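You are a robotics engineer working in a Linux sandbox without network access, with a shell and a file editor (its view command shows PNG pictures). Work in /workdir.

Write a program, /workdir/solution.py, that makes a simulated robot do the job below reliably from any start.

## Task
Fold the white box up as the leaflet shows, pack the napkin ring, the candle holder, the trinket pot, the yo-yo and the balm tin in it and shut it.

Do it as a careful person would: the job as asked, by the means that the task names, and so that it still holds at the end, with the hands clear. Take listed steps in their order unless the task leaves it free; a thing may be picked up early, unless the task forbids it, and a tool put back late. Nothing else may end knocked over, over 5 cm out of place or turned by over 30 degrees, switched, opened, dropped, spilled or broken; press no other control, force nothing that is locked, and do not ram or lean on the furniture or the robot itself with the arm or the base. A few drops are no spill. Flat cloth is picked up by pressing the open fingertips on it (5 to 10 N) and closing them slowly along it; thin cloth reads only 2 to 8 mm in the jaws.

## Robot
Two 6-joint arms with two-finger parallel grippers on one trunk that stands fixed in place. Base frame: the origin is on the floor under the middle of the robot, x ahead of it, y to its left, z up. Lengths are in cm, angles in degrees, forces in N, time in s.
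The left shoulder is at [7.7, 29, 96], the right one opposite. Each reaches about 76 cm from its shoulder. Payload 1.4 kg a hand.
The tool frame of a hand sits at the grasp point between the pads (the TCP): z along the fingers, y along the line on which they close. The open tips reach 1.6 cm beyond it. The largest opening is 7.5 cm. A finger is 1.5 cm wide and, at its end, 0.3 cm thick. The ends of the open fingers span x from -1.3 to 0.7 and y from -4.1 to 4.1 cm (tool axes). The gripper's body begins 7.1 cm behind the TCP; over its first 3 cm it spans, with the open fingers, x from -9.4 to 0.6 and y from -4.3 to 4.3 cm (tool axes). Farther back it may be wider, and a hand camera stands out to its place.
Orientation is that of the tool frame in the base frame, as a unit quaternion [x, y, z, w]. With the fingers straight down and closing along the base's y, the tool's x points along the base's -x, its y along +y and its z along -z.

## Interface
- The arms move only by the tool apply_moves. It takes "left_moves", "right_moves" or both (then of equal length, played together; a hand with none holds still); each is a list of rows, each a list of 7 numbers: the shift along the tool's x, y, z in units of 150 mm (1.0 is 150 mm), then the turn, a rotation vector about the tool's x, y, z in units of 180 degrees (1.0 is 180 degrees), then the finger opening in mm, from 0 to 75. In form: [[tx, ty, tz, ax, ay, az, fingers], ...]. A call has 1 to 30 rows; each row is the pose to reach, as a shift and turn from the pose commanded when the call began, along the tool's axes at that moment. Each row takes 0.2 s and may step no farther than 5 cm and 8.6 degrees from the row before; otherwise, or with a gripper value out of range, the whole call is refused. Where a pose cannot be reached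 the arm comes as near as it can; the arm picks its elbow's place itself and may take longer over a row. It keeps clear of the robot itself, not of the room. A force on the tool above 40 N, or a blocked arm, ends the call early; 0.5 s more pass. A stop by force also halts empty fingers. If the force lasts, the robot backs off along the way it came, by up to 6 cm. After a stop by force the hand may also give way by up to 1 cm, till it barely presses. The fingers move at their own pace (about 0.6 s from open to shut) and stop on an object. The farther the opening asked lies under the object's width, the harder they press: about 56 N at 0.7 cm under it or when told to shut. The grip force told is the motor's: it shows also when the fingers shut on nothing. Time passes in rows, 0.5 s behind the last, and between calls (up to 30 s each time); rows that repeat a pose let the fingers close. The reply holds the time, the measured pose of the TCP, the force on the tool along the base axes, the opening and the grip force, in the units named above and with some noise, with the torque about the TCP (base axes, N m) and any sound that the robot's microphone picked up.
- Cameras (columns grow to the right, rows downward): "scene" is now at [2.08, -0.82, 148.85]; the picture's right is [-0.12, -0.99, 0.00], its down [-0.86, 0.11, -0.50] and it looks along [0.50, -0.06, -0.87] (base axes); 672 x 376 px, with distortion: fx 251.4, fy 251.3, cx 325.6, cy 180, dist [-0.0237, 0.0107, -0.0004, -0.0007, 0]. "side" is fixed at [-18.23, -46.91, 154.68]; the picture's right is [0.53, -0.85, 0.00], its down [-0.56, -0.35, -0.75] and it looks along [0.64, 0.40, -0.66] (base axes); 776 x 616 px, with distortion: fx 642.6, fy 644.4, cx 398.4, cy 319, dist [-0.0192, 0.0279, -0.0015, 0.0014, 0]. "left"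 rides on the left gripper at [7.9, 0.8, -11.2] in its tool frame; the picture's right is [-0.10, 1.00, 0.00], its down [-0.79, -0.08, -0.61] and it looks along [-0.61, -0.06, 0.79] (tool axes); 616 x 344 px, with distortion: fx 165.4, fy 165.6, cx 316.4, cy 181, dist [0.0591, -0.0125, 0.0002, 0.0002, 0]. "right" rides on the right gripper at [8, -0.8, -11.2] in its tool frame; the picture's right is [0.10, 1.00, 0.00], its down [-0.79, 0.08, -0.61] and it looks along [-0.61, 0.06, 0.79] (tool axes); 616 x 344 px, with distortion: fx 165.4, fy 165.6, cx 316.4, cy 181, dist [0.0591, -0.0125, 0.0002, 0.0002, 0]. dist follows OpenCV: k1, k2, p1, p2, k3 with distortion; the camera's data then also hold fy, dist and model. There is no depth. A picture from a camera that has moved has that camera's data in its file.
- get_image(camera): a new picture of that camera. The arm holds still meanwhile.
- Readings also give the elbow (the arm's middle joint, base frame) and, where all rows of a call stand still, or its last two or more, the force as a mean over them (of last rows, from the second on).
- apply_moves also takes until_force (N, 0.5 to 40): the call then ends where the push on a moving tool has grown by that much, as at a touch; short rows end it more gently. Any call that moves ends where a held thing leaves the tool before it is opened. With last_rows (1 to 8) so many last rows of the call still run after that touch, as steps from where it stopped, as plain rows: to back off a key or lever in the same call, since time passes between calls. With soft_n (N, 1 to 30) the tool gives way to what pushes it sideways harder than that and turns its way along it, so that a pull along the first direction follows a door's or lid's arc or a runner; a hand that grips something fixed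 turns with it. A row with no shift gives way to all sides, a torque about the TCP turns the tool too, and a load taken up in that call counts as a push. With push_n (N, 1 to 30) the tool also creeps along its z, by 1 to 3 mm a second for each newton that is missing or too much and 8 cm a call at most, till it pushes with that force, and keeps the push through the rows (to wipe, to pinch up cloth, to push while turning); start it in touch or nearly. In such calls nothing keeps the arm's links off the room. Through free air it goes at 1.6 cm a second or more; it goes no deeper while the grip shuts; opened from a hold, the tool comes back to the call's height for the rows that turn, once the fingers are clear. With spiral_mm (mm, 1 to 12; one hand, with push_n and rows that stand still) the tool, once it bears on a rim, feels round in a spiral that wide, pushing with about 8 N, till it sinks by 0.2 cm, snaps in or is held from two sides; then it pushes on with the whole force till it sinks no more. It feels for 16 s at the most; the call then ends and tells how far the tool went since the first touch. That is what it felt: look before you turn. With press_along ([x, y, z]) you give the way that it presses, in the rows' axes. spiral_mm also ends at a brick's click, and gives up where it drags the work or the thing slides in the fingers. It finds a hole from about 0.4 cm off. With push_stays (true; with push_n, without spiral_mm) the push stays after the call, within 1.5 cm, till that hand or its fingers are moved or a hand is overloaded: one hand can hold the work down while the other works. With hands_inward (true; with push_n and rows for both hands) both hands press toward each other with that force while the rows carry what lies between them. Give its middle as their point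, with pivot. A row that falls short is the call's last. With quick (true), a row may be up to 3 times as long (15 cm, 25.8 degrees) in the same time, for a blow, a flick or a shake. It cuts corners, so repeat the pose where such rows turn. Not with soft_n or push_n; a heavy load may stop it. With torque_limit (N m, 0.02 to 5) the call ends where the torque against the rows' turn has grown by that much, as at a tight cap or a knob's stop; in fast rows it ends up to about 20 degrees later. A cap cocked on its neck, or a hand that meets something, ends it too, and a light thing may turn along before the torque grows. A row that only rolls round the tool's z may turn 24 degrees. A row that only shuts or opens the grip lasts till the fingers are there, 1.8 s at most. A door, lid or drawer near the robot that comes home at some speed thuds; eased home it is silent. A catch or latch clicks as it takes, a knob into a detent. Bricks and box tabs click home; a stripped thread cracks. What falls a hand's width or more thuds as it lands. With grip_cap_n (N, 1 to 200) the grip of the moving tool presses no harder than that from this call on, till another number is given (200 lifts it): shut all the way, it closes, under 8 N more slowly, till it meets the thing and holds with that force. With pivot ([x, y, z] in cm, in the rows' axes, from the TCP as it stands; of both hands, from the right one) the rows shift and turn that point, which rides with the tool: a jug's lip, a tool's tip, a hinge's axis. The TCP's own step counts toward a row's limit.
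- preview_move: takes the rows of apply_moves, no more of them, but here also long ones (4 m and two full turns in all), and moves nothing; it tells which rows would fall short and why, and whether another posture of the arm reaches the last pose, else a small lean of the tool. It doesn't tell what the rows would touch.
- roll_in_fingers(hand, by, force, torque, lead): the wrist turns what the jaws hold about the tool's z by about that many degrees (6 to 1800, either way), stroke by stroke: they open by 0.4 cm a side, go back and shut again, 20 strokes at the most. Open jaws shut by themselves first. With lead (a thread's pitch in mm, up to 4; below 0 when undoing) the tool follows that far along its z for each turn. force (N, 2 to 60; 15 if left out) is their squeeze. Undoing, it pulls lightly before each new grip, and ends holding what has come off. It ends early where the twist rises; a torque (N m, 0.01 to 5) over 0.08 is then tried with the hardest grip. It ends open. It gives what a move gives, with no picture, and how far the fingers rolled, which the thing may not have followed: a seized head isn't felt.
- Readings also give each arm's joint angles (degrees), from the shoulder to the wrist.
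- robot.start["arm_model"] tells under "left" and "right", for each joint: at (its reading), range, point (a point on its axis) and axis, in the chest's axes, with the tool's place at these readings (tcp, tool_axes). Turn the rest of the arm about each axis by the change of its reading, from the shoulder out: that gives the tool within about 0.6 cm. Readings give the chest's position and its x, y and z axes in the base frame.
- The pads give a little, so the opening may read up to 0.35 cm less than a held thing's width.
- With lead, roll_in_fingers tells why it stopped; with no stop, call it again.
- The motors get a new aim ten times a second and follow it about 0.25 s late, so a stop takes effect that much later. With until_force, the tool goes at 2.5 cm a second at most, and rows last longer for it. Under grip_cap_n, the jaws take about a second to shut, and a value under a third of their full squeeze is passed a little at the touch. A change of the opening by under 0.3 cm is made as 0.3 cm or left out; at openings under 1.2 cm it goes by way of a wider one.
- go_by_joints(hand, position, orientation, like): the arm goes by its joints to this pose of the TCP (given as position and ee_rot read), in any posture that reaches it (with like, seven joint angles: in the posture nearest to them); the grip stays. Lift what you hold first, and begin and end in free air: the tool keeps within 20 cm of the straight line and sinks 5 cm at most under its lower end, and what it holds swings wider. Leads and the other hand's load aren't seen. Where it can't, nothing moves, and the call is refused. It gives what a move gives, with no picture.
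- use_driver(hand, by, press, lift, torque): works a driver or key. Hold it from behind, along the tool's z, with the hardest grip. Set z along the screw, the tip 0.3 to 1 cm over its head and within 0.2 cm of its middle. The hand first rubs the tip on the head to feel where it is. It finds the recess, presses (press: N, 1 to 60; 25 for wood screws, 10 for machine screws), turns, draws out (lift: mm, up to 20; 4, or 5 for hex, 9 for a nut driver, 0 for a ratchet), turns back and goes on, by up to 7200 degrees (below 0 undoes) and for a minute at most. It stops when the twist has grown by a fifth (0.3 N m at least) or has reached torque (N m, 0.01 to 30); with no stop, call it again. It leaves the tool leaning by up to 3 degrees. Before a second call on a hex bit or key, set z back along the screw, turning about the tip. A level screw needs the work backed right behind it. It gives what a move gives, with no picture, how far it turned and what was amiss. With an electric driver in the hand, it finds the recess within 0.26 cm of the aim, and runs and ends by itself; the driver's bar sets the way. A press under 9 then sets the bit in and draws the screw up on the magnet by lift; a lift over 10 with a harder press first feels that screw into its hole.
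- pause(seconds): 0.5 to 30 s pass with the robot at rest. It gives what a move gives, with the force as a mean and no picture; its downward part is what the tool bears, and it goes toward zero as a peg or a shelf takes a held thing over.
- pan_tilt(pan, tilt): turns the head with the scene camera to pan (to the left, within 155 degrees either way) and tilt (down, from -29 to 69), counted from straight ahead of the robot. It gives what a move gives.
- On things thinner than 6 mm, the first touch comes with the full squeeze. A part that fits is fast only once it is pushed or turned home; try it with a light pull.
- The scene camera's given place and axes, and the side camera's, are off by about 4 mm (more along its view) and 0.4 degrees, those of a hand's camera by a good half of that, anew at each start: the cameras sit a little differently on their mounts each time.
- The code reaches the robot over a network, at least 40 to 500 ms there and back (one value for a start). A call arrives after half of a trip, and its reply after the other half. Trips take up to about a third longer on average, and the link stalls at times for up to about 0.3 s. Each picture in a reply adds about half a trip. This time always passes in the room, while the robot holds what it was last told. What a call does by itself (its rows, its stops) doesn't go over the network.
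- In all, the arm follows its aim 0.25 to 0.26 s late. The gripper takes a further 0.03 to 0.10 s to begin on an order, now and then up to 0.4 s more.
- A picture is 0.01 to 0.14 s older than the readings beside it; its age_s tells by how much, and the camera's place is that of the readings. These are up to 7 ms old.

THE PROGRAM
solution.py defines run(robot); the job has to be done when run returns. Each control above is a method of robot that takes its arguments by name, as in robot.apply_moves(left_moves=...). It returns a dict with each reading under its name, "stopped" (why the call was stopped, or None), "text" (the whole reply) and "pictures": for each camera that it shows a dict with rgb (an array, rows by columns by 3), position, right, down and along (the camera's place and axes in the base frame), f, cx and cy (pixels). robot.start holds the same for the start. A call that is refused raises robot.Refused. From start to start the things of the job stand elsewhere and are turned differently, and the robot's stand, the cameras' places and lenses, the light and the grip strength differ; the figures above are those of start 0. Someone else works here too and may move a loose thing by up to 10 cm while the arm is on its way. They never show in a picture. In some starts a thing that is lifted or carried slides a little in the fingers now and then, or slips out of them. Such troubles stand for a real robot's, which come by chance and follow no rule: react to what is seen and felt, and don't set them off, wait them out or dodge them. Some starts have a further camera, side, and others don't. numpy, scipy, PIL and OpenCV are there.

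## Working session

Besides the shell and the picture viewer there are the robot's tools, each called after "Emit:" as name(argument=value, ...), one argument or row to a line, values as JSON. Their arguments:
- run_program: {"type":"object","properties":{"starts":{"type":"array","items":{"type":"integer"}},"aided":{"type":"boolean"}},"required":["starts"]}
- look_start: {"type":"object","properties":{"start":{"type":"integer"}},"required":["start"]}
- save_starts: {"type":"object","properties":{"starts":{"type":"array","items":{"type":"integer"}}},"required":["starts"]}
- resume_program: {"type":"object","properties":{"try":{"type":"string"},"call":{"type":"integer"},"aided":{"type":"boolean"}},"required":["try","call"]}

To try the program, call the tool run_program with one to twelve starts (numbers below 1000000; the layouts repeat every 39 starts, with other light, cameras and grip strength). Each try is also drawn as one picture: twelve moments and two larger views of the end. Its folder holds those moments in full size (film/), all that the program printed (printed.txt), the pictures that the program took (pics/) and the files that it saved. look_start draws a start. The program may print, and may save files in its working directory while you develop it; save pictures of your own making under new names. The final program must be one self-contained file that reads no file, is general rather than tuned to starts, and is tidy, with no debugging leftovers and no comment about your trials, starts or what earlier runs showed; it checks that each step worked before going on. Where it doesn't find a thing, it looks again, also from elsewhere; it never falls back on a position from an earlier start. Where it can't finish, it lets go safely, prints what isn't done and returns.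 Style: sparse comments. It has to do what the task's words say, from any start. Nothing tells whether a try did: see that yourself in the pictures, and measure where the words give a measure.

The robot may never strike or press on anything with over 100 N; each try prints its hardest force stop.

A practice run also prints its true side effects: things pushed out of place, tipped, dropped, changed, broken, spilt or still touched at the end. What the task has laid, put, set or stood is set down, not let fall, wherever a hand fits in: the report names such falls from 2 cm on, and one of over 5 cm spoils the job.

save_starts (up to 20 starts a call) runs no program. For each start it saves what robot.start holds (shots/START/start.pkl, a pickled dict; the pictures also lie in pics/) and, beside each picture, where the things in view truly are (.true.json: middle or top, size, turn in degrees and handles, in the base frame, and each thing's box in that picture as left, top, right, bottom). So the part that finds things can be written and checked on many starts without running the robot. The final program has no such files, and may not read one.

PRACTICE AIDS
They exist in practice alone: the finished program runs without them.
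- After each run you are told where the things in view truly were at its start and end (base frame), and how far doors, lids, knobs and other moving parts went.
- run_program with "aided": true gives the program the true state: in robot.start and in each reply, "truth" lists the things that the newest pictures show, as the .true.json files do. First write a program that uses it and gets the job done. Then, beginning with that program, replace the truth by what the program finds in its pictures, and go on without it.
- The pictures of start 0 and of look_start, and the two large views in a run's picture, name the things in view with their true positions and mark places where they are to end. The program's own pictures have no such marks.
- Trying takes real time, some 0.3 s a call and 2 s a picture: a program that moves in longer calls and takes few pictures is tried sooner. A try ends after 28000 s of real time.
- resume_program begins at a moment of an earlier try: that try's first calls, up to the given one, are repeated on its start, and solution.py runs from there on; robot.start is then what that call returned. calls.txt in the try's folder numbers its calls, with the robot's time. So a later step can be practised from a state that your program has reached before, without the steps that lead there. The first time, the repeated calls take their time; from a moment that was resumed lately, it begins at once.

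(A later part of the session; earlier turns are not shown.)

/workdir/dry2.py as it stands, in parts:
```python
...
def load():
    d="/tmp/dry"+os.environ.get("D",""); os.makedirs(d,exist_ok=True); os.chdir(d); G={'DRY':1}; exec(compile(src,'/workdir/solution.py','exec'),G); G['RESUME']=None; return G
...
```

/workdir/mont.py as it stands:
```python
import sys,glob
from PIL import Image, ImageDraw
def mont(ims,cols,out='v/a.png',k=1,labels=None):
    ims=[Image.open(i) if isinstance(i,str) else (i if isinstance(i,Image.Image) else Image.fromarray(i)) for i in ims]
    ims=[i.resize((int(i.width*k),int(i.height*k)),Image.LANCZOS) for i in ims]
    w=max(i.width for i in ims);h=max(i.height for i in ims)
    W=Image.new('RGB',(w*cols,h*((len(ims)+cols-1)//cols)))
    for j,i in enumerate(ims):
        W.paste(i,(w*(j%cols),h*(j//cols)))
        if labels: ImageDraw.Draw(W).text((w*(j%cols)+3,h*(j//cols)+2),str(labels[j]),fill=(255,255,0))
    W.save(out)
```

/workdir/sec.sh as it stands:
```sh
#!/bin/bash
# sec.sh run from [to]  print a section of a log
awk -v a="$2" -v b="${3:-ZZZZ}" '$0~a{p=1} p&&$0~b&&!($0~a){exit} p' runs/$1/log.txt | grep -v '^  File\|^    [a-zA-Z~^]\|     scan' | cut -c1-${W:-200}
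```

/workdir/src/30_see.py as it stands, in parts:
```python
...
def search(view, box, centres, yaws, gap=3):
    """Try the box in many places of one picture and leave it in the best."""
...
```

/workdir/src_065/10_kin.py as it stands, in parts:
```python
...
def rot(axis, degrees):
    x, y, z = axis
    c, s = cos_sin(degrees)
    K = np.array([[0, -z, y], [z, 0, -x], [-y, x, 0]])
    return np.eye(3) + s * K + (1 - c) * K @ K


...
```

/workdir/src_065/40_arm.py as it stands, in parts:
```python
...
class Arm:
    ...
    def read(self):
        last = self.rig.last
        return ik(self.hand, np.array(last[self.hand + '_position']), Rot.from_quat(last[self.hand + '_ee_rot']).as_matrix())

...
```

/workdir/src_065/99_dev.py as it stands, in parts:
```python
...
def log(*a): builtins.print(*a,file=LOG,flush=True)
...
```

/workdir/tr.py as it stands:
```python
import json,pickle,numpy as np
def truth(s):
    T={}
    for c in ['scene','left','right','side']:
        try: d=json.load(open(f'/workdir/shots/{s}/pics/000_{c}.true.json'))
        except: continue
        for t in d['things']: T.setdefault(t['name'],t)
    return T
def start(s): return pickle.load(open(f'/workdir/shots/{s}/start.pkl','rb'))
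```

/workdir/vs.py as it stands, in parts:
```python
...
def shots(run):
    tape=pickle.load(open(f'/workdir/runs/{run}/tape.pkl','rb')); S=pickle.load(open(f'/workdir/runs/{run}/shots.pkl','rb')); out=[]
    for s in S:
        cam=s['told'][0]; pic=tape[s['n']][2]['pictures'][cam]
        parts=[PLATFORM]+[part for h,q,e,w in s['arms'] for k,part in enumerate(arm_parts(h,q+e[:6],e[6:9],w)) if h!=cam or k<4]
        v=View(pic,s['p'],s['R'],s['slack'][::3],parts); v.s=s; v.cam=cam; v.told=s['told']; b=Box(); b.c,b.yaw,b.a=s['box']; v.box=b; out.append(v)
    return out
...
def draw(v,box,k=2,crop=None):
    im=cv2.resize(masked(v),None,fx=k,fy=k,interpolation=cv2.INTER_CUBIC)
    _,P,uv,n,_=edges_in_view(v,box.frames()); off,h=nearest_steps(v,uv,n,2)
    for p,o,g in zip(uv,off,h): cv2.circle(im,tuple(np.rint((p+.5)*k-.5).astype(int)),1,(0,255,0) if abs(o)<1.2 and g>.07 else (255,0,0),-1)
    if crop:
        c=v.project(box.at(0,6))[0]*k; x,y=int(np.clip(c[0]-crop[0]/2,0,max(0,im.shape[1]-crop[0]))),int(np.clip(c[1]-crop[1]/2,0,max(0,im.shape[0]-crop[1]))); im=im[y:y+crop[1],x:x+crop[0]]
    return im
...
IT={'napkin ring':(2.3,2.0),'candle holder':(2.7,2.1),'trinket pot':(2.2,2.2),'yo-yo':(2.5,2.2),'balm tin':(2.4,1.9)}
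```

View /workdir/v/a.png

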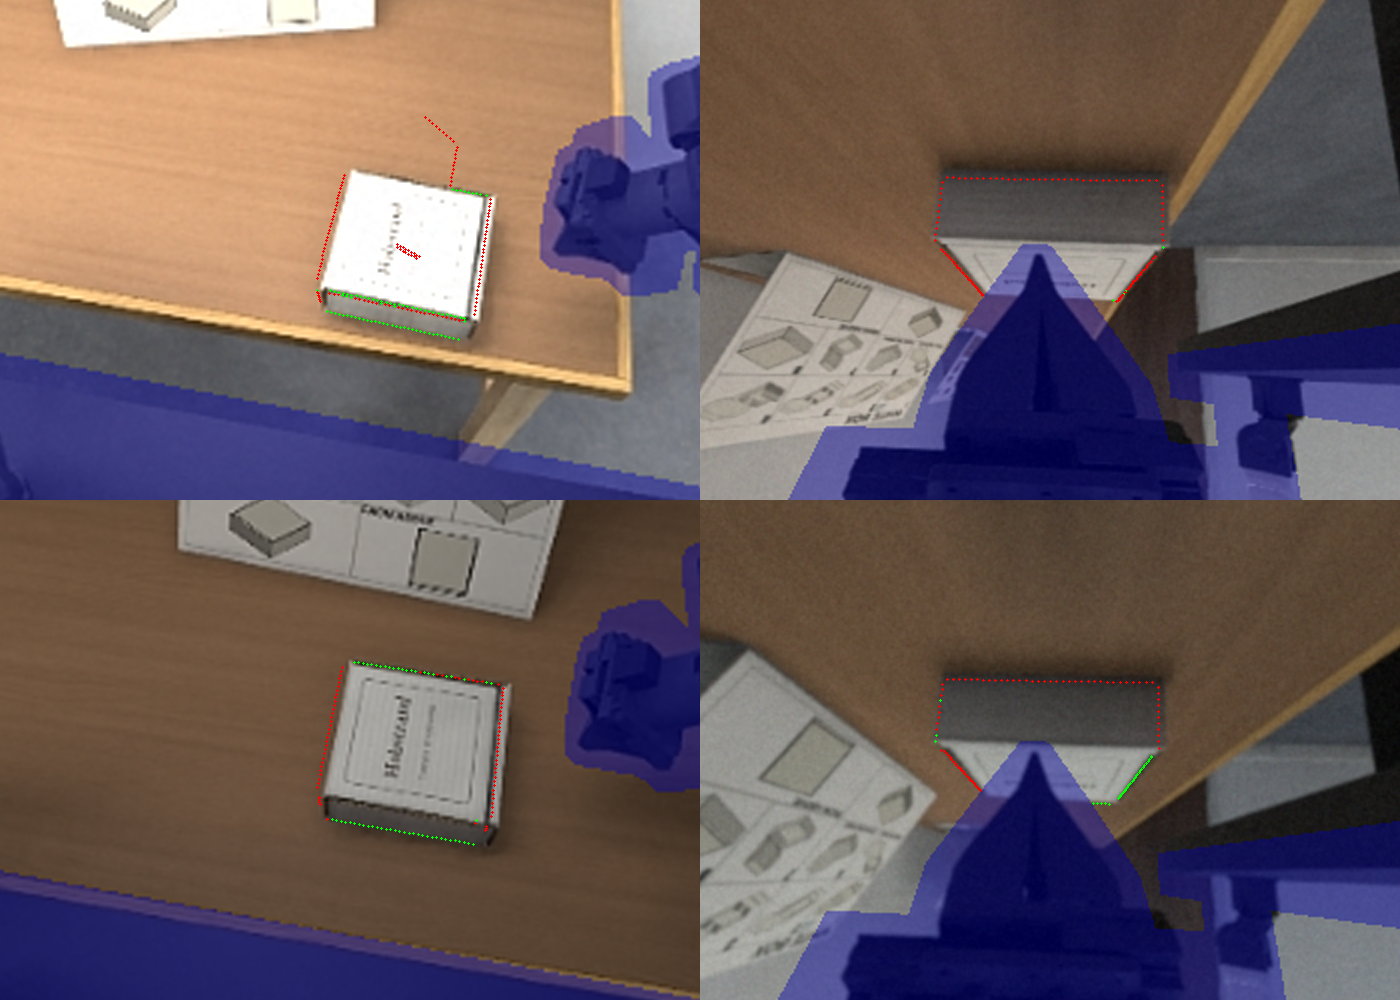

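```bash
cd /workdir && for s in 75 1 2 6 7 9; do echo "--- $s"; awk '/== lift/{f=1} f' runs/066_start$s/log.txt | grep -v '     lid (' | sed 's/| [lr] \[.*//' | grep -v '     e[0-9]\|(90, \|(85, ' | cut -c1-130 | head -26; done
```

```text
--- 75
== lift #599 t=927 real=1022
     scan flap 48 support 19
   #601 look l 0.77/105 moved 0.28 [38.94 -0.54] -0.7 err [-0.66 -0.14] -0.7 | flap 49 (49.9)
     pinched flap 47.9 
     lifted back -0.0 lid 0.0 flap 46.1 
== raise #608 t=944 real=1042
     up back 90.5 lid 10.3 
== over #613 t=957 real=1055
     scan lid 52 support 6
     scan flap 34 support 18
   #625 look s r 0.97/139 moved 0.81 [39.23 -0.92] -2.1 err [-0.47 -0.52] -1.1 | lid 52 (57.4) | flap 33 (47.9)
== tuck #625 t=978 real=1076
     let go back 86.9 lid 83.8 flap 42.1 
     down back 90.5 lid 85.7 flap 38.0 
== press #637 t=1004 real=1101
     pressed back 89.4 lid 89.0 flap 6.9 
   lid 56.16855677995662 40.78707845787842 89.4 79.5
  FAILED Failed('the lid does not stay shut')
   lid 56.46967964605294 40.5261272858055 89.4 52.1
== steady right -0.3000000000000019 0.5999999999999955 #655 t=1037 real=1128
   #657 look r 0.89/116 moved 0.39 [39.38 -0.9 ] -1.1 err [-0.52 -0.5 ] -0.1
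     holds 
== raise #660 t=1044 real=1131
     up back 65.8 lid 57.8 
== over #665 t=1057 real=1143
     scan lid 52 support 5
--- 1
== lift #1143 t=1987 real=1626
     scan flap 49 support 19
   #1145 look l 0.88/103 moved 0.40 [38.89 -1.14] -0.4 err [-0.51  1.16] 1.6 | flap 50 (50.4)
     pinched flap 49.1 
     lifted back -0.0 lid 0.0 flap 46.5 
== raise #1152 t=2006 real=1647
     up back 90.5 lid 9.1 
== over #1157 t=2021 real=1661
     scan lid 64 support 5
     scan flap 52 support 17
   #1169 look s r 0.88/133 moved 0.78 [39.07 -1.53] -1.8 err [-0.33  0.77] 0.2 | lid 61 (59.7) | flap 51 (48.1)
== tuck #1169 t=2044 real=1684
     let go back 86.4 lid 80.8 flap 92.6 
     down back 89.8 lid 83.2 flap 94.8 
== press #1181 t=2070 real=1712
     pressed back 87.1 lid 86.4 flap 91.4 
   lid 87.34911317995612 85.15099746954493 87.0 86.4
  FAILED Failed('the lid does not stay shut')
   lid 87.75031956181792 84.59782308494293 87.0 86.4
== press #1198 t=2104 real=1735
     pressed back 87.0 lid 92.9 flap 86.9 
   lid 86.3426276515245 34.99891909381795 87.0 92.9
  FAILED Failed('the lid does not stay shut')
Traceback (most recent call last):
  File "solution.py", line 1794, in attempt
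    return step(*arguments)
--- 2
== lift #679 t=1150 real=1099
     scan flap 48 support 23
   #681 look l 0.79/94 moved 0.35 [38.85 -1.05] -1.6 err [-0.95 -0.35] -0.6 | flap 48 (49.6)
     pinched flap 48.7 
     lifted back -0.0 lid 0.0 flap 46.0 
== raise #688 t=1169 real=1119
     up back 90.5 lid 10.9 
== over #693 t=1183 real=1132
     scan lid 58 support 20
     scan flap 54 support 42
   #705 look s r 0.89/135 moved 0.74 [39.19 -1.18] -3.1 err [-0.81 -0.58] -2.1 | lid 57 (57.4) | flap 50 (47.9)
== tuck #705 t=1205 real=1155
     let go back 89.9 lid 75.3 flap 97.0 
     down back 90.0 lid 84.0 flap 94.5 
== press #717 t=1231 real=1178
     pressed back 88.1 lid 86.1 flap 92.2 
   lid 87.49113822950912 85.57416656453525 87.1 87.0
  FAILED Failed('the lid does not stay shut')
   lid 87.81989211108639 84.62972216396089 87.1 87.0
== press #734 t=1263 real=1200
     pressed back 87.1 lid 87.4 flap 90.8 
   lid 87.77327593220168 85.54791670253447 87.1 87.0
  FAILED Failed('the lid does not stay shut')
   lid 88.02581754136432 84.67332202078762 87.1 87.0
== press #748 t=1293 real=1218
     pressed back 87.1 lid 93.3 flap 86.5 
--- 6
== lift #559 t=880 real=937
     scan flap 48 support 21
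   #561 look l 0.93/112 moved 0.40 [38.66 -0.89] -1.0 err [-0.84 -0.19] -1.0 | flap 49 (49.3)
     pinched flap 48.7 
     lifted back -0.0 lid 0.0 flap 46.8 
== raise #568 t=897 real=957
     up back 90.5 lid 9.4 
== over #573 t=911 real=970
     scan lid 58 support 4
     scan flap 56 support 46
   #585 look s r 0.92/140 moved 0.78 [39.   -1.06] -2.6 err [-0.5  -0.46] -2.6 | lid 58 (57.7) | flap 51 (48.5)
== tuck #585 t=932 real=992
     let go back 86.9 lid 80.1 flap 93.3 
     down back 88.8 lid 88.6 flap 91.0 
== press #597 t=956 real=1014
     pressed back 88.9 lid 92.6 flap 87.5 
   lid 89.01527439233946 89.99931355942928 88.9 92.7
END real 1029 cpu 33
--- 7
== lift #605 t=1133 real=1091
     scan flap 51 support 15
   #607 look l 0.72/87 moved 0.34 [38.36 -0.83] -0.1 err [-0.54  0.17] -0.1 | flap 51 (52.0)
     pinched flap 50.1 
     lifted back -0.0 lid 0.0 flap 48.4 
== raise #614 t=1153 real=1113
     up back 90.5 lid 9.5 
== over #619 t=1168 real=1127
     scan lid 56 support 28
     scan flap 62 support 22
   #631 look s r 0.70/115 moved 0.94 [38.47 -1.55] -0.9 err [-0.43 -0.35] -0.9 | lid 56 (56.7) | flap 59 (50.4)
== tuck #631 t=1192 real=1151
     let go back 86.5 lid 81.1 flap 92.6 
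     down back 88.1 lid 84.9 flap 92.8 
== press #643 t=1222 real=1176
     pressed back 87.5 lid 91.9 flap 87.7 
   lid 83.97251963966113 34.996366994014586 87.5 92.0
  FAILED Failed('the lid does not stay shut')
   lid 85.5526953462106 45.25984355511747 87.5 92.0
== raise #661 t=1262 real=1201
     up back 87.5 lid 92.0 
== over #666 t=1277 real=1207
     scan lid 86 support 22
     scan flap 80 support 20
   #676 look s r 0.96/161 moved 0.48 [38.62 -2.11] -1.8 err [-0.38 -0.21] -0.8 | lid 84 (92.0) | flap 79 (87.6)
== tuck #676 t=1298 real=1219
--- 9
== lift #650 t=1001 real=1085
     scan flap 49 support 18
   #652 look l 0.80/103 moved 0.44 [38.54 -0.81] -0.8 err [-0.86  0.29] 0.2 | flap 49 (50.3)
     pinched flap 48.9 
     lifted back -0.0 lid 0.0 flap 44.8 
== raise #659 t=1018 real=1105
     up back 90.5 lid 12.0 
== over #664 t=1032 real=1120
     scan lid 52 support 5
     scan flap 40 support 15
   #676 look s r 0.91/127 moved 1.04 [38.93 -1.26] -2.6 err [-0.57 -0.06] -1.6 | lid 52 (59.2) | flap 38 (48.8)
== tuck #676 t=1053 real=1143
     let go back 90.3 lid 83.6 flap 45.9 
     down back 90.3 lid 84.8 flap 45.8 
== press #688 t=1078 real=1167
     pressed back 89.6 lid 88.8 flap 8.3 
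   lid 54.35148585159911 53.50166701754499 89.5 77.6
  FAILED Failed('the lid does not stay shut')
   lid 54.732067180585815 42.305738721674224 89.5 51.6
== steady right 0.2999999999999941 0.8999999999999952 #706 t=1112 real=1192
   #708 look r 0.86/115 moved 0.42 [39.  -2.7] -2.5 err [-0.6 -0.1] 0.5
     holds 
== raise #711 t=1118 real=1196
     up back 71.4 lid 52.9 
== over #716 t=1131 real=1208
     scan lid 44 support 8
```

```bash
cd /workdir && cat > t3.py <<'E'
from vs import *
ims=[]
for run in ('066_start75','066_start44'):
    V=[v for v in shots(run) if v.s['tag']=='over'][:2]
    for v in V:
        b=copy.deepcopy(v.box); b.a.update(back=90.5,lid=58,flap=49)
        ims.append(draw(v,b,3 if v.cam=='scene' else 2,(700,560)))
im=np.vstack([np.hstack(ims[:2]),np.hstack(ims[2:])]); cv2.imwrite('v/a.png',im[...,::-1])
E
python3 t3.py; for s in 75 2; do awk '/== tuck/{f=1} f' runs/066_start$s/log.txt | cut -c1-190 | head -13; done
```

```text
== tuck #625 t=978 real=1076
     e38 f33 back 90.5 lid 57.5 flap 47.9 | l [-0.19  6.01  5.98] e[-0.19  0.02 -0.08] F[-5.0, 1.5, 3.6] w5.58 0.2 | r [-0.02 -5.41 16.1 ] e[-0.02 -0.11  0.04] F[-1.1, 0.9, 2.6] w3.01 0.0 
     e38 f75 back 87.2 lid 60.7 flap 53.0 | l [-0.14  5.58  6.13] e[-0.14 -0.41  0.07] F[-4.9, 0.6, 2.6] w5.58 0.0 | r [-0.25 -4.83 14.18] e[-0.25  0.1  -0.12] F[1.7, -2.4, 2.4] w3.01 0.0 
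     e38 f95 back 84.1 lid 67.5 flap 58.5 | l [-0.18  5.66  5.96] e[-0.18 -0.34 -0.1 ] F[-1.9, 3.8, 0.0] w5.6 1.4 | r [-0.3  -4.34 13.44] e[-0.3  -0.01 -0.22] F[-3.3, -5.5, 5.2] w3.01 0.3 
     e38 f112 back 84.7 lid 70.4 flap 74.5 | l [-0.21  5.89  5.9 ] e[-0.21 -0.1  -0.16] F[-0.5, 5.8, 1.8] w5.62 1.3 | r [-0.43 -3.9  13.09] e[-0.43 -0.22 -0.22] F[-3.3, -9.4, 6.6] w3.01 1.1 
     e22 f110 back 86.6 lid 82.7 flap 64.9 | l [-0.21  5.81  5.76] e[-0.21 -0.05 -0.08] F[1.4, 5.8, 0.6] w5.62 1.8 | r [-0.42 -5.31  9.06] e[-0.42 -0.13 -0.48] F[-4.0, -6.0, 3.9] w3.02 0.9 
     e17 f107 back 86.9 lid 85.8 flap 53.2 | l [-0.22  5.71  5.48] e[-0.22 -0.07 -0.17] F[-1.3, 7.3, 0.5] w5.62 1.5 | r [-0.38 -5.53  8.21] e[-0.38 -0.   -0.11] F[-0.6, -6.7, 4.3] w3.02 0.9 
     e14 f104 back 87.2 lid 88.2 flap 38.9 | l [-0.26  5.81  5.28] e[-0.26  0.08 -0.26] F[-3.4, 6.1, -0.4] w5.36 2.6 | r [-0.31 -5.48  7.79] e[-0.31  0.25  0.22] F[0.1, -2.9, 2.9] w3.01 0.1 
     e12 f102 back 87.2 lid 89.0 flap 31.5 | l [-0.27  5.74  5.19] e[-0.27  0.04 -0.26] F[-4.9, 7.1, 0.4] w5.36 2.6 | r [-0.33 -5.41  7.62] e[-0.33  0.43  0.54] F[0.3, -3.7, 5.1] w3.01 0.2 
     let go back 86.9 lid 83.8 flap 42.1 | l [-0.25  5.92  5.01] e[-0.25  0.21 -0.44] F[-4.6, 1.4, 1.1] w5.31 0.0 | r [ 0.03 -7.51  7.97] e[0.03 0.17 0.24] F[1.5, 1.1, -2.0] w3.01 0.1 
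     down back 90.5 lid 85.7 flap 38.0 | l [-0.23  5.63  4.86] e[-0.23  0.02 -0.1 ] F[-1.0, 3.3, 6.7] w5.31 0.0 | r [  0.1  -10.97  11.11] e[0.1  0.03 0.11] F[4.1, 0.3, -1.5] w0.0 45.5 
== press #637 t=1004 real=1101
     pressed back 89.4 lid 89.0 flap 6.9 | l [-0.21  5.68  4.71] e[-0.21  0.08 -0.25] F[-0.7, 2.8, 5.5] w5.31 0.1 | r [-0.25 -5.19  5.63] e[-0.25  0.11  0.33] F[-1.1, -1.8, 6.9] w0.0 46.0 
== tuck #705 t=1205 real=1155
     e33 f50 back 90.5 lid 59.0 flap 47.9 | l [-0.18  5.99  5.94] e[-0.18 -0.   -0.11] F[-3.8, 0.5, 2.6] w5.61 0.9 | r [-0.04 -6.11 13.91] e[-0.04 -0.    0.05] F[0.9, -1.6, 2.3] w2.99 0.1 
     e33 f75 back 90.2 lid 59.5 flap 71.2 | l [-0.19  5.89  6.  ] e[-0.19 -0.11 -0.06] F[-2.5, 1.9, 0.3] w5.59 0.1 | r [-0.05 -5.57 12.9 ] e[-0.05  0.06  0.  ] F[0.1, -2.9, 2.8] w2.99 0.4 
     e33 f95 back 89.6 lid 60.4 flap 92.9 | l [-0.22  5.81  6.04] e[-0.22 -0.19 -0.02] F[3.7, 2.9, 0.6] w5.59 0.3 | r [-0.11 -4.93 12.3 ] e[-0.11  0.05 -0.03] F[0.1, -4.2, 3.5] w3.01 0.8 
     e33 f112 back 89.7 lid 60.2 flap 114.5 | l [-0.23  5.78  6.03] e[-0.23 -0.21 -0.03] F[4.9, 3.5, 1.5] w5.61 0.7 | r [-0.2  -4.24 11.95] e[-0.2   0.05 -0.09] F[-0.5, -5.2, 3.8] w3.01 0.7 
     e22 f110 back 90.2 lid 62.7 flap 125.7 | l [-0.2   5.06  6.28] e[-0.2  -0.81  0.44] F[-1.3, 2.1, -0.6] w5.61 1.0 | r [-0.19 -4.7   9.91] e[-0.19  0.48  0.36] F[0.2, -0.5, 2.7] w3.01 1.3
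     e17 f107 back 90.5 lid 67.3 flap 125.6 | l [-0.23  4.9   6.01] e[-0.23 -0.88  0.36] F[-4.6, 3.7, 1.6] w5.61 0.9 | r [-0.23 -5.01  8.82] e[-0.23  0.51  0.5 ] F[0.4, -2.0, 4.2] w3.04 1.2 
     e14 f104 back 90.4 lid 70.8 flap 124.4 | l [-0.22  4.84  5.86] e[-0.22 -0.89  0.33] F[-4.3, 4.0, -0.3] w5.61 1.0 | r [-0.21 -5.22  8.1 ] e[-0.21  0.51  0.53] F[-3.4, -2.1, 2.9] w3.04 1.
     e12 f102 back 90.1 lid 73.6 flap 123.2 | l [-0.24  4.83  5.78] e[-0.24 -0.88  0.33] F[-4.3, 4.2, -0.9] w5.61 1.3 | r [-0.25 -5.3   7.61] e[-0.25  0.55  0.53] F[-2.6, -1.7, 3.4] w3.04 2.
     let go back 89.9 lid 75.3 flap 97.0 | l [-0.09  5.57  5.22] e[-0.09 -0.14 -0.23] F[-3.1, 0.2, 1.6] w5.59 0.2 | r [ 0.03 -7.58  8.04] e[0.03 0.1  0.31] F[4.0, 1.1, -2.2] w2.99 0.0 
     down back 90.0 lid 84.0 flap 94.5 | l [-0.13  5.34  4.97] e[-0.13 -0.27  0.01] F[3.7, 0.2, 6.6] w5.19 0.1 | r [  0.11 -10.91  11.1 ] e[0.11 0.09 0.1 ] F[0.9, 0.8, -2.2] w0.0 45.6 
== press #717 t=1231 real=1178
     pressed back 88.1 lid 86.1 flap 92.2 | l [-0.15  5.49  4.94] e[-0.15 -0.12 -0.02] F[2.2, 4.0, 8.9] w5.17 0.0 | r [-0.34 -4.99  6.46] e[-0.34  0.31  1.16] F[-0.6, -9.5, 20.0] w0.0 46.4 
```

View /workdir/v/a.png

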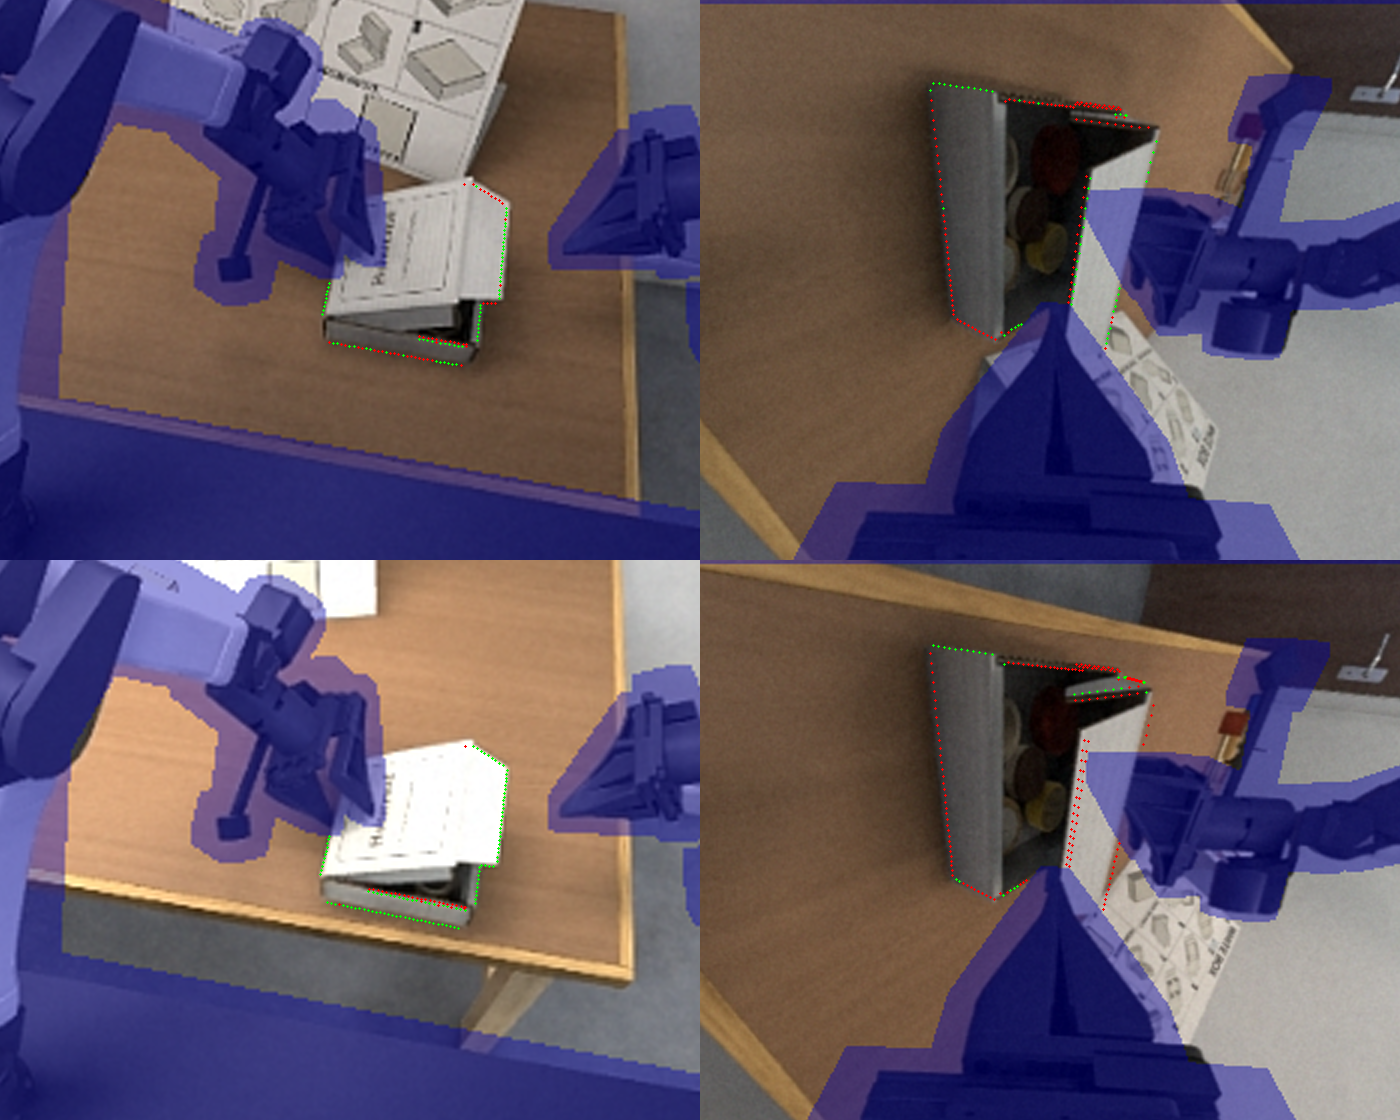

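```bash
cd /workdir && cat > t4.py <<'E'
import pickle,sys,numpy as np
from vs import rot,Z,IT
np.set_printoptions(precision=2,suppress=True,linewidth=170)
for run in sys.argv[1:]:
    S=pickle.load(open(f'runs/{run}/shots.pkl','rb')); print('---',run); last=None
    keep={}
    for s in S:
        if s['tag'].startswith(('pack','tow','lift','over','press')): keep[s['tag'].split()[0]+(s['tag'][4:] if s['tag'].startswith('pack trink') else '')]=s
    for k,s in keep.items():
        T=s['T']; w=T['white box']; B=rot(Z,w['yaw'])
        if k=='pack': continue
        print(f'{k[:10]:10}',*[f"{n[:4]} {((np.array(T[n]['centre'])-w['centre'])@B)[:2]}" for n in IT], 'front edges',*[f"{((np.array(T[n]['centre'])-w['centre'])@B)[1]-IT[n][0]:.2f}" for n in ('napkin ring','candle holder')])
E
python3 t4.py 066_start{1,2,3,6,7,44}; grep -A22 '== pack candle' runs/066_start2/log.txt | cut -c1-170
```

```text
--- 066_start1
tow        napk [-3.83 -3.87] cand [ 3.76 -3.53] trin [-0.02  1.1 ] yo-y [-3.78  4.83] balm [3.52 4.46] front edges -6.17 -6.23
pack trink napk [-3.83 -3.97] cand [ 3.56 -3.44] trin [-0.12  1.1 ] yo-y [-3.89  4.93] balm [3.22 4.66] front edges -6.27 -6.14
lift       napk [-3.86 -3.94] cand [ 3.73 -3.57] trin [-0.04  1.1 ] yo-y [-3.87  4.67] balm [3.45 4.42] front edges -6.24 -6.27
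over       napk [-3.77 -3.93] cand [ 3.83 -3.57] trin [0.15 1.31] yo-y [-3.77  4.77] balm [3.55 4.43] front edges -6.23 -6.27
press      napk [-3.79 -4.1 ] cand [ 3.41 -3.93] trin [0.14 1.21] yo-y [-3.86  4.8 ] balm [3.57 4.49] front edges -6.40 -6.63
--- 066_start2
tow        napk [-3.9 -4.2] cand [ 3.7 -3.1] trin [0.  0.6] yo-y [-3.6  4.7] balm [3.5 4.4] front edges -6.50 -5.80
pack trink napk [-3.97 -4.23] cand [ 3.65 -3.06] trin [0.01 0.7 ] yo-y [-3.62  4.76] balm [3.48 4.44] front edges -6.53 -5.76
lift       napk [-3.93 -4.17] cand [ 3.75 -3.03] trin [-0.01  0.7 ] yo-y [-3.58  4.74] balm [3.52 4.46] front edges -6.47 -5.73
over       napk [-3.95 -4.24] cand [ 3.62 -3.28] trin [0.08 0.7 ] yo-y [-3.67  4.77] balm [3.55 4.33] front edges -6.54 -5.98
press      napk [-3.95 -4.34] cand [ 3.62 -3.38] trin [0.08 0.7 ] yo-y [-3.67  4.77] balm [3.55 4.33] front edges -6.64 -6.08
--- 066_start3
tow        napk [-3.83 -3.97] cand [ 3.66 -3.54] trin [0.08 0.9 ] yo-y [-3.68  4.74] balm [3.32 4.86] front edges -6.27 -6.24
pack trink napk [-3.83 -3.97] cand [ 3.66 -3.54] trin [-0.02  0.9 ] yo-y [-3.78  4.73] balm [3.32 4.86] front edges -6.27 -6.24
lift       napk [-3.9 -4. ] cand [ 3.7 -3.7] trin [0.1 0.8] yo-y [-3.6  4.6] balm [3.4 4.7] front edges -6.30 -6.40
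over       napk [-3.8 -4.1] cand [ 3.7 -3.7] trin [0.2 1.1] yo-y [-3.6  4.6] balm [3.5 4.7] front edges -6.40 -6.40
press      napk [-3.83 -4.07] cand [ 3.67 -3.74] trin [0.18 1.2 ] yo-y [-3.58  4.74] balm [3.52 4.76] front edges -6.37 -6.44
--- 066_start6
tow        napk [-3.66 -3.64] cand [ 3.64 -3.46] trin [-0.09  0.8 ] yo-y [-3.82  4.77] balm [3.39 5.04] front edges -5.94 -6.16
pack trink napk [-3.67 -3.74] cand [ 3.74 -3.47] trin [-0.09  0.8 ] yo-y [-3.82  4.67] balm [3.39 4.94] front edges -6.04 -6.17
lift       napk [-3.6 -3.7] cand [ 3.7 -3.4] trin [0.  0.8] yo-y [-3.8  4.7] balm [3.4 5. ] front edges -6.00 -6.10
over       napk [-3.6 -3.7] cand [ 3.7 -3.5] trin [-0.1  0.6] yo-y [-3.7  4.7] balm [3.5 4.9] front edges -6.00 -6.20
press      napk [-3.67 -3.83] cand [ 3.63 -3.58] trin [-0.22  0.59] yo-y [-3.87  4.67] balm [3.33 5.02] front edges -6.13 -6.28
--- 066_start7
tow        napk [-3.8 -3.6] cand [ 3.6 -3.5] trin [-0.1  1.3] yo-y [-3.8  4.5] balm [3.5 4.7] front edges -5.90 -6.20
pack trink napk [-3.8 -3.6] cand [ 3.6 -3.5] trin [-0.1  1.4] yo-y [-3.8  4.5] balm [3.4 4.7] front edges -5.90 -6.20
lift       napk [-3.8 -3.6] cand [ 3.6 -3.4] trin [-0.1  1.4] yo-y [-3.8  4.5] balm [3.4 4.7] front edges -5.90 -6.10
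over       napk [-3.84 -3.67] cand [ 3.46 -3.54] trin [-0.03  1.7 ] yo-y [-4.1   5.43] balm [3.42 4.76] front edges -5.97 -6.24
press      napk [-3.8 -3.6] cand [ 3.5 -3.6] trin [0.  1.7] yo-y [-3.8  4.6] balm [3.5 4.8] front edges -5.90 -6.30
--- 066_start44
tow        napk [-3.64 -3.46] cand [ 3.86 -3.23] trin [-0.01  0.8 ] yo-y [-3.68  4.74] balm [3.82 4.87] front edges -5.76 -5.93
pack trink napk [-3.64 -3.46] cand [ 3.86 -3.33] trin [-0.01  0.8 ] yo-y [-3.68  4.74] balm [3.92 4.87] front edges -5.76 -6.03
lift       napk [-3.57 -3.73] cand [ 3.92 -3.47] trin [-0.02  0.6 ] yo-y [-3.76  4.47] balm [3.84 4.64] front edges -6.03 -6.17
over       napk [-3.65 -3.76] cand [ 3.96 -3.53] trin [0.15 0.71] yo-y [-3.73  4.55] balm [3.88 4.68] front edges -6.06 -6.23
press      napk [-3.71 -3.7 ] cand [ 3.89 -3.6 ] trin [0.06 0.8 ] yo-y [-3.75  4.61] balm [3.86 4.71] front edges -6.00 -6.30
== pack candle holder #488 t=832 real=857
     carry | r [ 10.7  -14.63   4.02] e[-0.39  0.03 -0.28] F[6.3, 3.3, -2.9] w5.28 14.1 
     carry | r [ 2.18 -3.41  7.77] e[0.08 0.19 0.07] F[0.5, 1.8, 0.9] w5.28 13.5 
     carry | r [ 2.13 -3.64  2.44] e[ 0.03 -0.04 -0.06] F[-2.8, -2.1, 1.9] w5.28 13.8 
   #492 down candle holder [42.01  4.81 74.3 ] 0.00 err [-0.79 -0.79] in box [ 2.04 -3.24  1.4 ] tilt 0
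   #498 look r 0.98/145 moved 0.27 [39.98  8.2 ] 0.2 err [-0.72 -0.6 ] -0.8
   #498 inside candle holder [43.59  5.22 74.3 ] 0.81 err [-0.81 -0.58] in box [ 3.65 -3.06  1.2 ] tilt 0
   #498 inside balm tin [43.56 12.72 74.3 ] 0.88 err [-0.54 -0.58] in box [3.48 4.44 1.1 ] tilt 0
   #498 inside yo-yo [36.36 12.99 74.3 ] 0.89 err [-0.64 -0.51] in box [-3.62  4.76  1.3 ] tilt 0
== pick napkin ring right 57 21 #498 t=850 real=871
   #500 right napkin ring [30.2  -8.46 74.  ] 0.65 err [-0.9  -0.76] in box [ -9.89 -16.33   0.9 ] tilt 0
     gripped | r [ -9.73 -16.65   0.92] e[ 0.11 -0.02 -0.08] F[-2.5, -2.8, 3.2] w4.49 16.5 
== pack napkin ring #503 t=861 real=877
     carry | r [ -8.57 -14.51   4.34] e[0.16 0.22 0.14] F[-3.1, -3.5, 0.5] w4.49 15.9 
     carry | r [-2.45 -4.09  7.67] e[ 0.05 -0.09  0.07] F[-4.4, -4.1, -0.1] w4.49 16.2 
     carry | r [-2.59 -3.98  2.25] e[-0.09  0.02 -0.15] F[-1.0, -1.6, 1.5] w4.49 16.1 
   #507 down napkin ring [37.49  4.19 74.3 ] 0.00 err [-1.01 -0.51] in box [-2.27 -4.06  1.4 ] tilt 0
   #513 look r 0.96/127 moved 0.21 [39.95  8.39] 0.3 err [-0.75 -0.41] -0.7
   #513 inside napkin ring [36.07  4.18 74.3 ] 0.47 err [-0.73 -0.32] in box [-3.97 -4.23  1.2 ] tilt 0
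   #513 inside balm tin [43.52 12.91 74.3 ] 0.87 err [-0.58 -0.39] in box [3.48 4.44 1.1 ] tilt 0
   #513 inside yo-yo [36.32 12.88 74.3 ] 0.87 err [-0.68 -0.62] in box [-3.62  4.76  1.3 ] tilt 0
   #513 inside candle holder [43.56  5.41 74.3 ] 0.81 err [-0.84 -0.39] in box [ 3.65 -3.06  1.2 ] tilt 0
== pick trinket pot right 33 27 #513 t=878 real=890
```

```bash
cd /workdir && cat > t5.py <<'E'
import pickle,sys,numpy as np
for run in sys.argv[1:]:
    tape=pickle.load(open(f'runs/{run}/tape.pkl','rb'))
    L=open(f'runs/{run}/log.txt').read(); import re
    n0=int(re.search(r'== lift #(\d+)',L).group(1))-12; n1=int(re.search(r'== press #(\d+)',L).group(1))+22
    print('---',run,n0,n1); prev=None
    for n in range(n0,min(n1,len(tape))):
        T={t['name'].replace('white box ',''):t for t in tape[n][2].get('truth') or []}
        s=[T.get(k,{}).get('now') for k in ('left lid wing','right lid wing','back wall','lid','lid flap','left back ear','right back ear')]
        if s[0] is None and s[1] is None: continue
        if s[:2]!=prev: print(n,*s,end=' | ')
        prev=s[:2]
    print()
E
python3 t5.py 066_start{1,2,3,6,7}; grep -E 'look l.*wing' runs/066_start{1,2,3,6}/log.txt | sed 's/look.*|/|/' | tr '\n' ' '
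```

```text
--- 066_start1 1131 1203
1131 101.9 102.4 -0.2 0.2 100.9 87.5 89.8 | 1134 101.9 102.3 -0.2 0.2 50.4 87.5 89.8 | 1154 101.9 None None 3.0 48.1 None None | 1155 101.8 102.3 None 8.2 None None None | 1156 101.8 None 90.5 9.1 None 90.0 None | 1157 101.8 102.3 56.2 2.1 None None None | 1160 101.8 102.2 56.3 2.1 None None None | 1173 101.8 None 89.8 63.2 90.7 89.6 90.1 | 1180 101.7 102.1 86.5 80.8 92.6 89.4 89.3 | 1181 101.7 102.5 89.8 83.2 94.8 89.6 89.6 | 1182 101.7 None 90.0 83.0 95.1 89.6 89.6 | 1185 101.3 106.2 None 86.8 91.1 None None | 1186 101.2 104.0 None 86.4 91.3 None None | 1200 101.2 102.2 None 92.9 86.9 None None | 
--- 066_start2 667 739
667 101.5 93.7 -0.2 0.2 99.6 86.6 89.3 | 690 101.5 93.6 None 3.3 47.9 None None | 691 101.4 93.6 None 8.7 None None None | 709 101.3 93.6 89.6 60.4 92.9 89.6 89.9 | 711 101.3 None 90.2 62.7 125.7 89.7 89.9 | 716 101.3 93.6 88.5 77.3 95.2 89.5 89.9 | 718 None 93.6 90.0 83.9 94.6 89.6 89.9 | 721 102.8 93.3 None 87.3 90.8 None None | 722 103.1 93.2 None 87.0 91.1 None None | 736 103.3 93.1 None 87.4 90.8 None None | 737 102.8 93.0 None 87.0 91.1 None None | 
--- 066_start3 576 648
576 91.8 93.0 -0.2 0.2 102.6 87.9 88.7 | 599 91.8 None None 2.9 49.1 None None | 600 91.8 93.0 None 8.4 None None None | 601 91.8 None 90.5 13.6 None 90.1 None | 602 91.8 93.0 58.6 2.3 None None None | 612 91.7 93.0 90.5 59.9 49.0 90.1 90.1 | 619 91.4 92.7 84.5 69.7 92.8 89.2 89.2 | 625 90.8 92.1 86.6 81.0 92.8 89.3 89.3 | 627 None 92.1 88.5 90.1 89.6 89.6 89.5 | 630 None 92.0 None 92.8 87.1 None None | 633 90.8 92.0 None 92.8 87.1 None None | 636 None 92.0 None 92.8 87.1 None None | 
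--- 066_start6 547 619
547 94.4 93.3 -0.2 0.2 49.4 88.8 88.7 | 553 94.3 93.3 -0.0 0.0 49.3 88.8 88.7 | 570 None 93.3 None 3.2 48.6 None 88.7 | 571 94.3 93.3 69.4 8.7 None None None | 572 94.3 None 90.5 9.4 None None 90.0 | 573 94.3 93.3 56.0 2.1 None None None | 583 94.3 93.2 90.5 57.7 48.5 90.1 90.1 | 597 94.2 93.2 88.8 88.6 91.0 89.5 89.5 | 598 None 93.2 88.8 88.7 90.8 89.5 89.5 | 601 94.2 93.2 None 92.7 87.3 None None | 604 94.2 None None 92.7 87.3 None None | 607 94.2 93.2 None 92.7 87.3 None None | 
--- 066_start7 593 665
593 102.2 102.4 -0.2 0.2 52.0 87.4 87.9 | 616 102.1 102.3 None 3.0 50.4 None None | 629 102.0 102.2 90.5 56.8 50.4 90.1 90.1 | 637 101.8 None 85.3 72.8 101.0 89.2 89.2 | 642 101.8 101.9 86.5 81.1 92.6 89.3 89.3 | 644 101.8 None 88.5 84.6 93.2 89.5 89.5 | 647 101.6 101.0 None 92.0 87.6 None None | 650 101.6 None None 92.0 87.6 None None | 652 101.6 101.0 None 92.0 87.6 None None | 663 None 101.0 87.5 92.0 87.6 89.5 89.5 | 664 101.6 None 87.5 92.0 87.6 89.5 89.5 | 
runs/066_start1/log.txt:   #977 | wing R -4 (0.2) runs/066_start1/log.txt:   #987 | wing R 1 (10.3) runs/066_start1/log.txt:   #997 | wing R 23 (26.1) runs/066_start1/log.txt:   #1000 | wing L -2 (0.8) runs/066_start1/log.txt:   #1010 | wing L 2 (4.2) runs/066_start1/log.txt:   #1020 | wing L 2 (6.0) runs/066_start1/log.txt:   #1031 | wing L 9 (13.1) runs/066_start1/log.txt:   #1041 | wing L 28 (29.3) runs/066_start1/log.txt:   #1063 | wing L 28 (29.3) runs/066_start1/log.txt:   #1086 | wing L 101 (102.0) runs/066_start1/log.txt:   #1096 | wing R 24 (26.1) runs/066_start1/log.txt:   #1119 | wing R 101 (102.4) runs/066_start2/log.txt:   #553 | wing R -3 (0.3) runs/066_start2/log.txt:   #563 | wing R 15 (19.6) runs/066_start2/log.txt:   #573 | wing R 31 (33.5) runs/066_start2/log.txt:   #576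 | wing L 0 (0.2) runs/066_start2/log.txt:   #586 | wing L 16 (19.6) runs/066_start2/log.txt:   #596 | wing L 33 (34.8) runs/066_start2/log.txt:   #605 | wing L 33 (34.8) runs/066_start2/log.txt:   #627 | wing L 101 (101.5) runs/066_start2/log.txt:   #637 | wing R 32 (33.4) runs/066_start2/log.txt:   #655 | wing R 93 (93.7) runs/066_start3/log.txt:   #453 | wing R -3 (0.2) runs/066_start3/log.txt:   #463 | wing R 13 (19.6) runs/066_start3/log.txt:   #473 | wing R 30 (32.9) runs/066_start3/log.txt:   #476 | wing L -3 (0.2) runs/066_start3/log.txt:   #487 | wing L -3 (2.7) runs/066_start3/log.txt:   #497 | wing L 15 (19.6) runs/066_start3/log.txt:   #507 | wing L 32 (33.3) runs/066_start3/log.txt:   #518 | wing L 32 (33.3) runs/066_start3/log.txt:   #536 | wing L 91 (91.8) runs/066_start3/log.txt:   #546 | wing R 31 (32.8) runs/066_start3/log.txt:   #564 | wing R 93 (93.0) runs/066_start6/log.txt:   #443 | wing R 1 (0.2) runs/066_start6/log.txt:   #453 | wing R 17 (19.4) runs/066_start6/log.txt:   #456 | wing L -3 (0.5) runs/066_start6/log.txt:   #467 | wing L 7 (11.6) runs/066_start6/log.txt:   #477 | wing L 27 (28.0) runs/066_start6/log.txt:   #486 | wing L 27 (28.0) runs/066_start6/log.txt:   #505 | wing L 94 (94.4) runs/066_start6/log.txt:   #515 | wing R 18 (19.3) runs/066_start6/log.txt:   #534 | wing R 93 (93.3) 
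```

```bash
cd /workdir && W=150 ./sec.sh 066_start2 'sweep wing L' 'sweep flap' | grep -v 'est [2-9][0-9] \|est 1[0-2][0-9] '; W=150 ./sec.sh 066_start7 'sweep wing L' 'steady' | grep -v 'est [2-9][0-9] \|est 1[0-2][0-9] '; grep -h 'wing . turns\|lid wing turns' runs/066_start*/printed.txt | head
```

```text
== sweep wing L #603 t=1041 real=1006
   #605 look l 0.99/71 moved 0.14 [39.13 -1.09] -1.0 err [-0.67 -0.29] -1.0 | wing L 33 (34.8)
     137 est 133 f 11.0 wing L 139.4 | l [-5.48 22.66  2.32] e[-0.11  0.16 -0.14] F[-7.6, -1.0, 2.7] w0.0 41.5 
     150 est 148 f 11.7 wing L 153.6 | l [-5.11 22.62  1.73] e[-0.21  0.12 -0.26] F[-2.3, 0.3, 3.6] w0.0 41.6 
     163 est 162 f 12.5 wing L 167.2 | l [-4.87 22.67  1.1 ] e[-0.32  0.17 -0.32] F[-5.6, -0.9, 5.3] w0.0 41.6 
     174 est 171 f 13.1 wing L 172.0 | l [-4.94 22.5   0.71] e[-0.58  0.   -0.2 ] F[-10.6, 6.6, 27.3] w0.0 42.0 
     174 est 169 f 17.1 wing L 172.0 | l [-4.99 22.52  0.68] e[-0.62  0.02 -0.23] F[-7.6, 5.8, 28.4] w0.0 41.4 
     174 est 171 f 21.1 wing L 172.0 | l [-5.08 22.57  0.52] e[-0.72  0.07 -0.39] F[-11.1, 3.3, 27.6] w0.0 41.6 
     174 est 171 f 25.1 wing L 172.0 | l [-5.14 22.61  0.44] e[-0.78  0.11 -0.48] F[-7.1, 2.6, 28.8] w0.0 41.4 
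     174 est 169 f 29.1 wing L 172.0 | l [-5.18 22.59  0.39] e[-0.82  0.09 -0.52] F[-9.5, 5.2, 27.6] w0.0 41.3 
   #627 look l 0.84/121 moved 0.19 [38.99 -1.05] -1.1 err [-0.81 -0.35] -0.1 | wing L 101 (101.5)
== steady right -4 16.5 #628 t=1076 real=1038
   #632 look r 0.91/116 moved 0.08 [38.99 -0.99] -1.1 err [-0.81 -0.29] -0.1
     holds | r [-4.63 15.9  -0.13] e[-0.63 -0.6  -0.79] F[-1.0, -3.5, 27.7] w0.0 43.4 
== sweep wing R #635 t=1086 real=1044
   #637 look l 0.84/64 moved 0.32 [39.21 -1.08] -0.8 err [-0.59 -0.38] 0.2 | wing R 32 (33.4)
     136 est 142 f 10.9 wing R 140.9 | l [ 5.16 22.47  2.05] e[-0.27 -0.03 -0.66] F[9.1, 0.2, 0.5] w0.0 46.3 
     149 est 152 f 11.7 wing R 151.6 | l [ 4.86 22.47  1.66] e[-0.08 -0.03 -0.59] F[9.7, 0.5, 1.4] w0.0 46.2 
     162 est 165 f 12.4 wing R 165.6 | l [ 4.65 22.48  1.06] e[ 0.07 -0.02 -0.64] F[-0.3, 0.2, 2.7] w0.0 45.6 
     174 est 173 f 13.1 wing R 172.0 | l [ 4.52 22.51  0.68] e[ 0.16  0.01 -0.45] F[-1.4, 0.2, 10.7] w0.0 46.0 
   #655 look l 0.78/118 moved 0.42 [38.97 -1.09] -1.5 err [-0.83 -0.39] -0.5 | wing R 93 (93.7)
== sweep wing L #522 t=999 real=983
   #524 look l 0.96/54 moved 0.48 [38.33 -1.27] 0.1 err [-0.47 -0.07] -0.9 | wing L 25 (26.0)
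     138 est 138 f 12.5 wing L 141.4 | l [-5.04 22.53  2.39] e[0.31 0.03 0.06] F[-7.1, -0.1, 3.6] w0.0 42.5 
     151 est 151 f 13.3 wing L 155.0 | l [-4.67 22.56  1.79] e[ 0.21  0.06 -0.07] F[-5.2, 0.3, 5.2] w0.0 43.2 
     164 est 163 f 14.0 wing L 168.3 | l [-4.48 22.56  1.17] e[ 0.05  0.06 -0.12] F[-3.6, -2.7, 3.7] w0.0 43.2 
     174 est 169 f 14.6 wing L 172.0 | l [-4.54 22.4   0.81] e[-0.18 -0.1   0.01] F[-10.8, 6.9, 27.2] w0.0 43.6 
     174 est 168 f 18.6 wing L 172.0 | l [-4.55 22.4   0.81] e[-0.19 -0.1   0.01] F[-7.7, 5.9, 28.6] w0.0 43.2 
     174 est 168 f 22.6 wing L 172.0 | l [-4.68 22.48  0.67] e[-0.32 -0.02 -0.14] F[-7.6, 3.7, 28.2] w0.0 43.4 
     174 est 167 f 26.6 wing L 172.0 | l [-4.73 22.46  0.64] e[-0.37 -0.04 -0.16] F[-6.1, 5.8, 27.7] w0.0 42.6 
     174 est 168 f 30.6 wing L 172.0 | l [-4.8  22.59  0.51] e[-0.44  0.09 -0.29] F[-9.2, 2.7, 32.0] w0.0 43.1 
   #547 look l 0.76/117 moved 0.58 [38.65 -0.98] 0.7 err [-0.25  0.22] 0.7 | wing L 102 (102.2)
```

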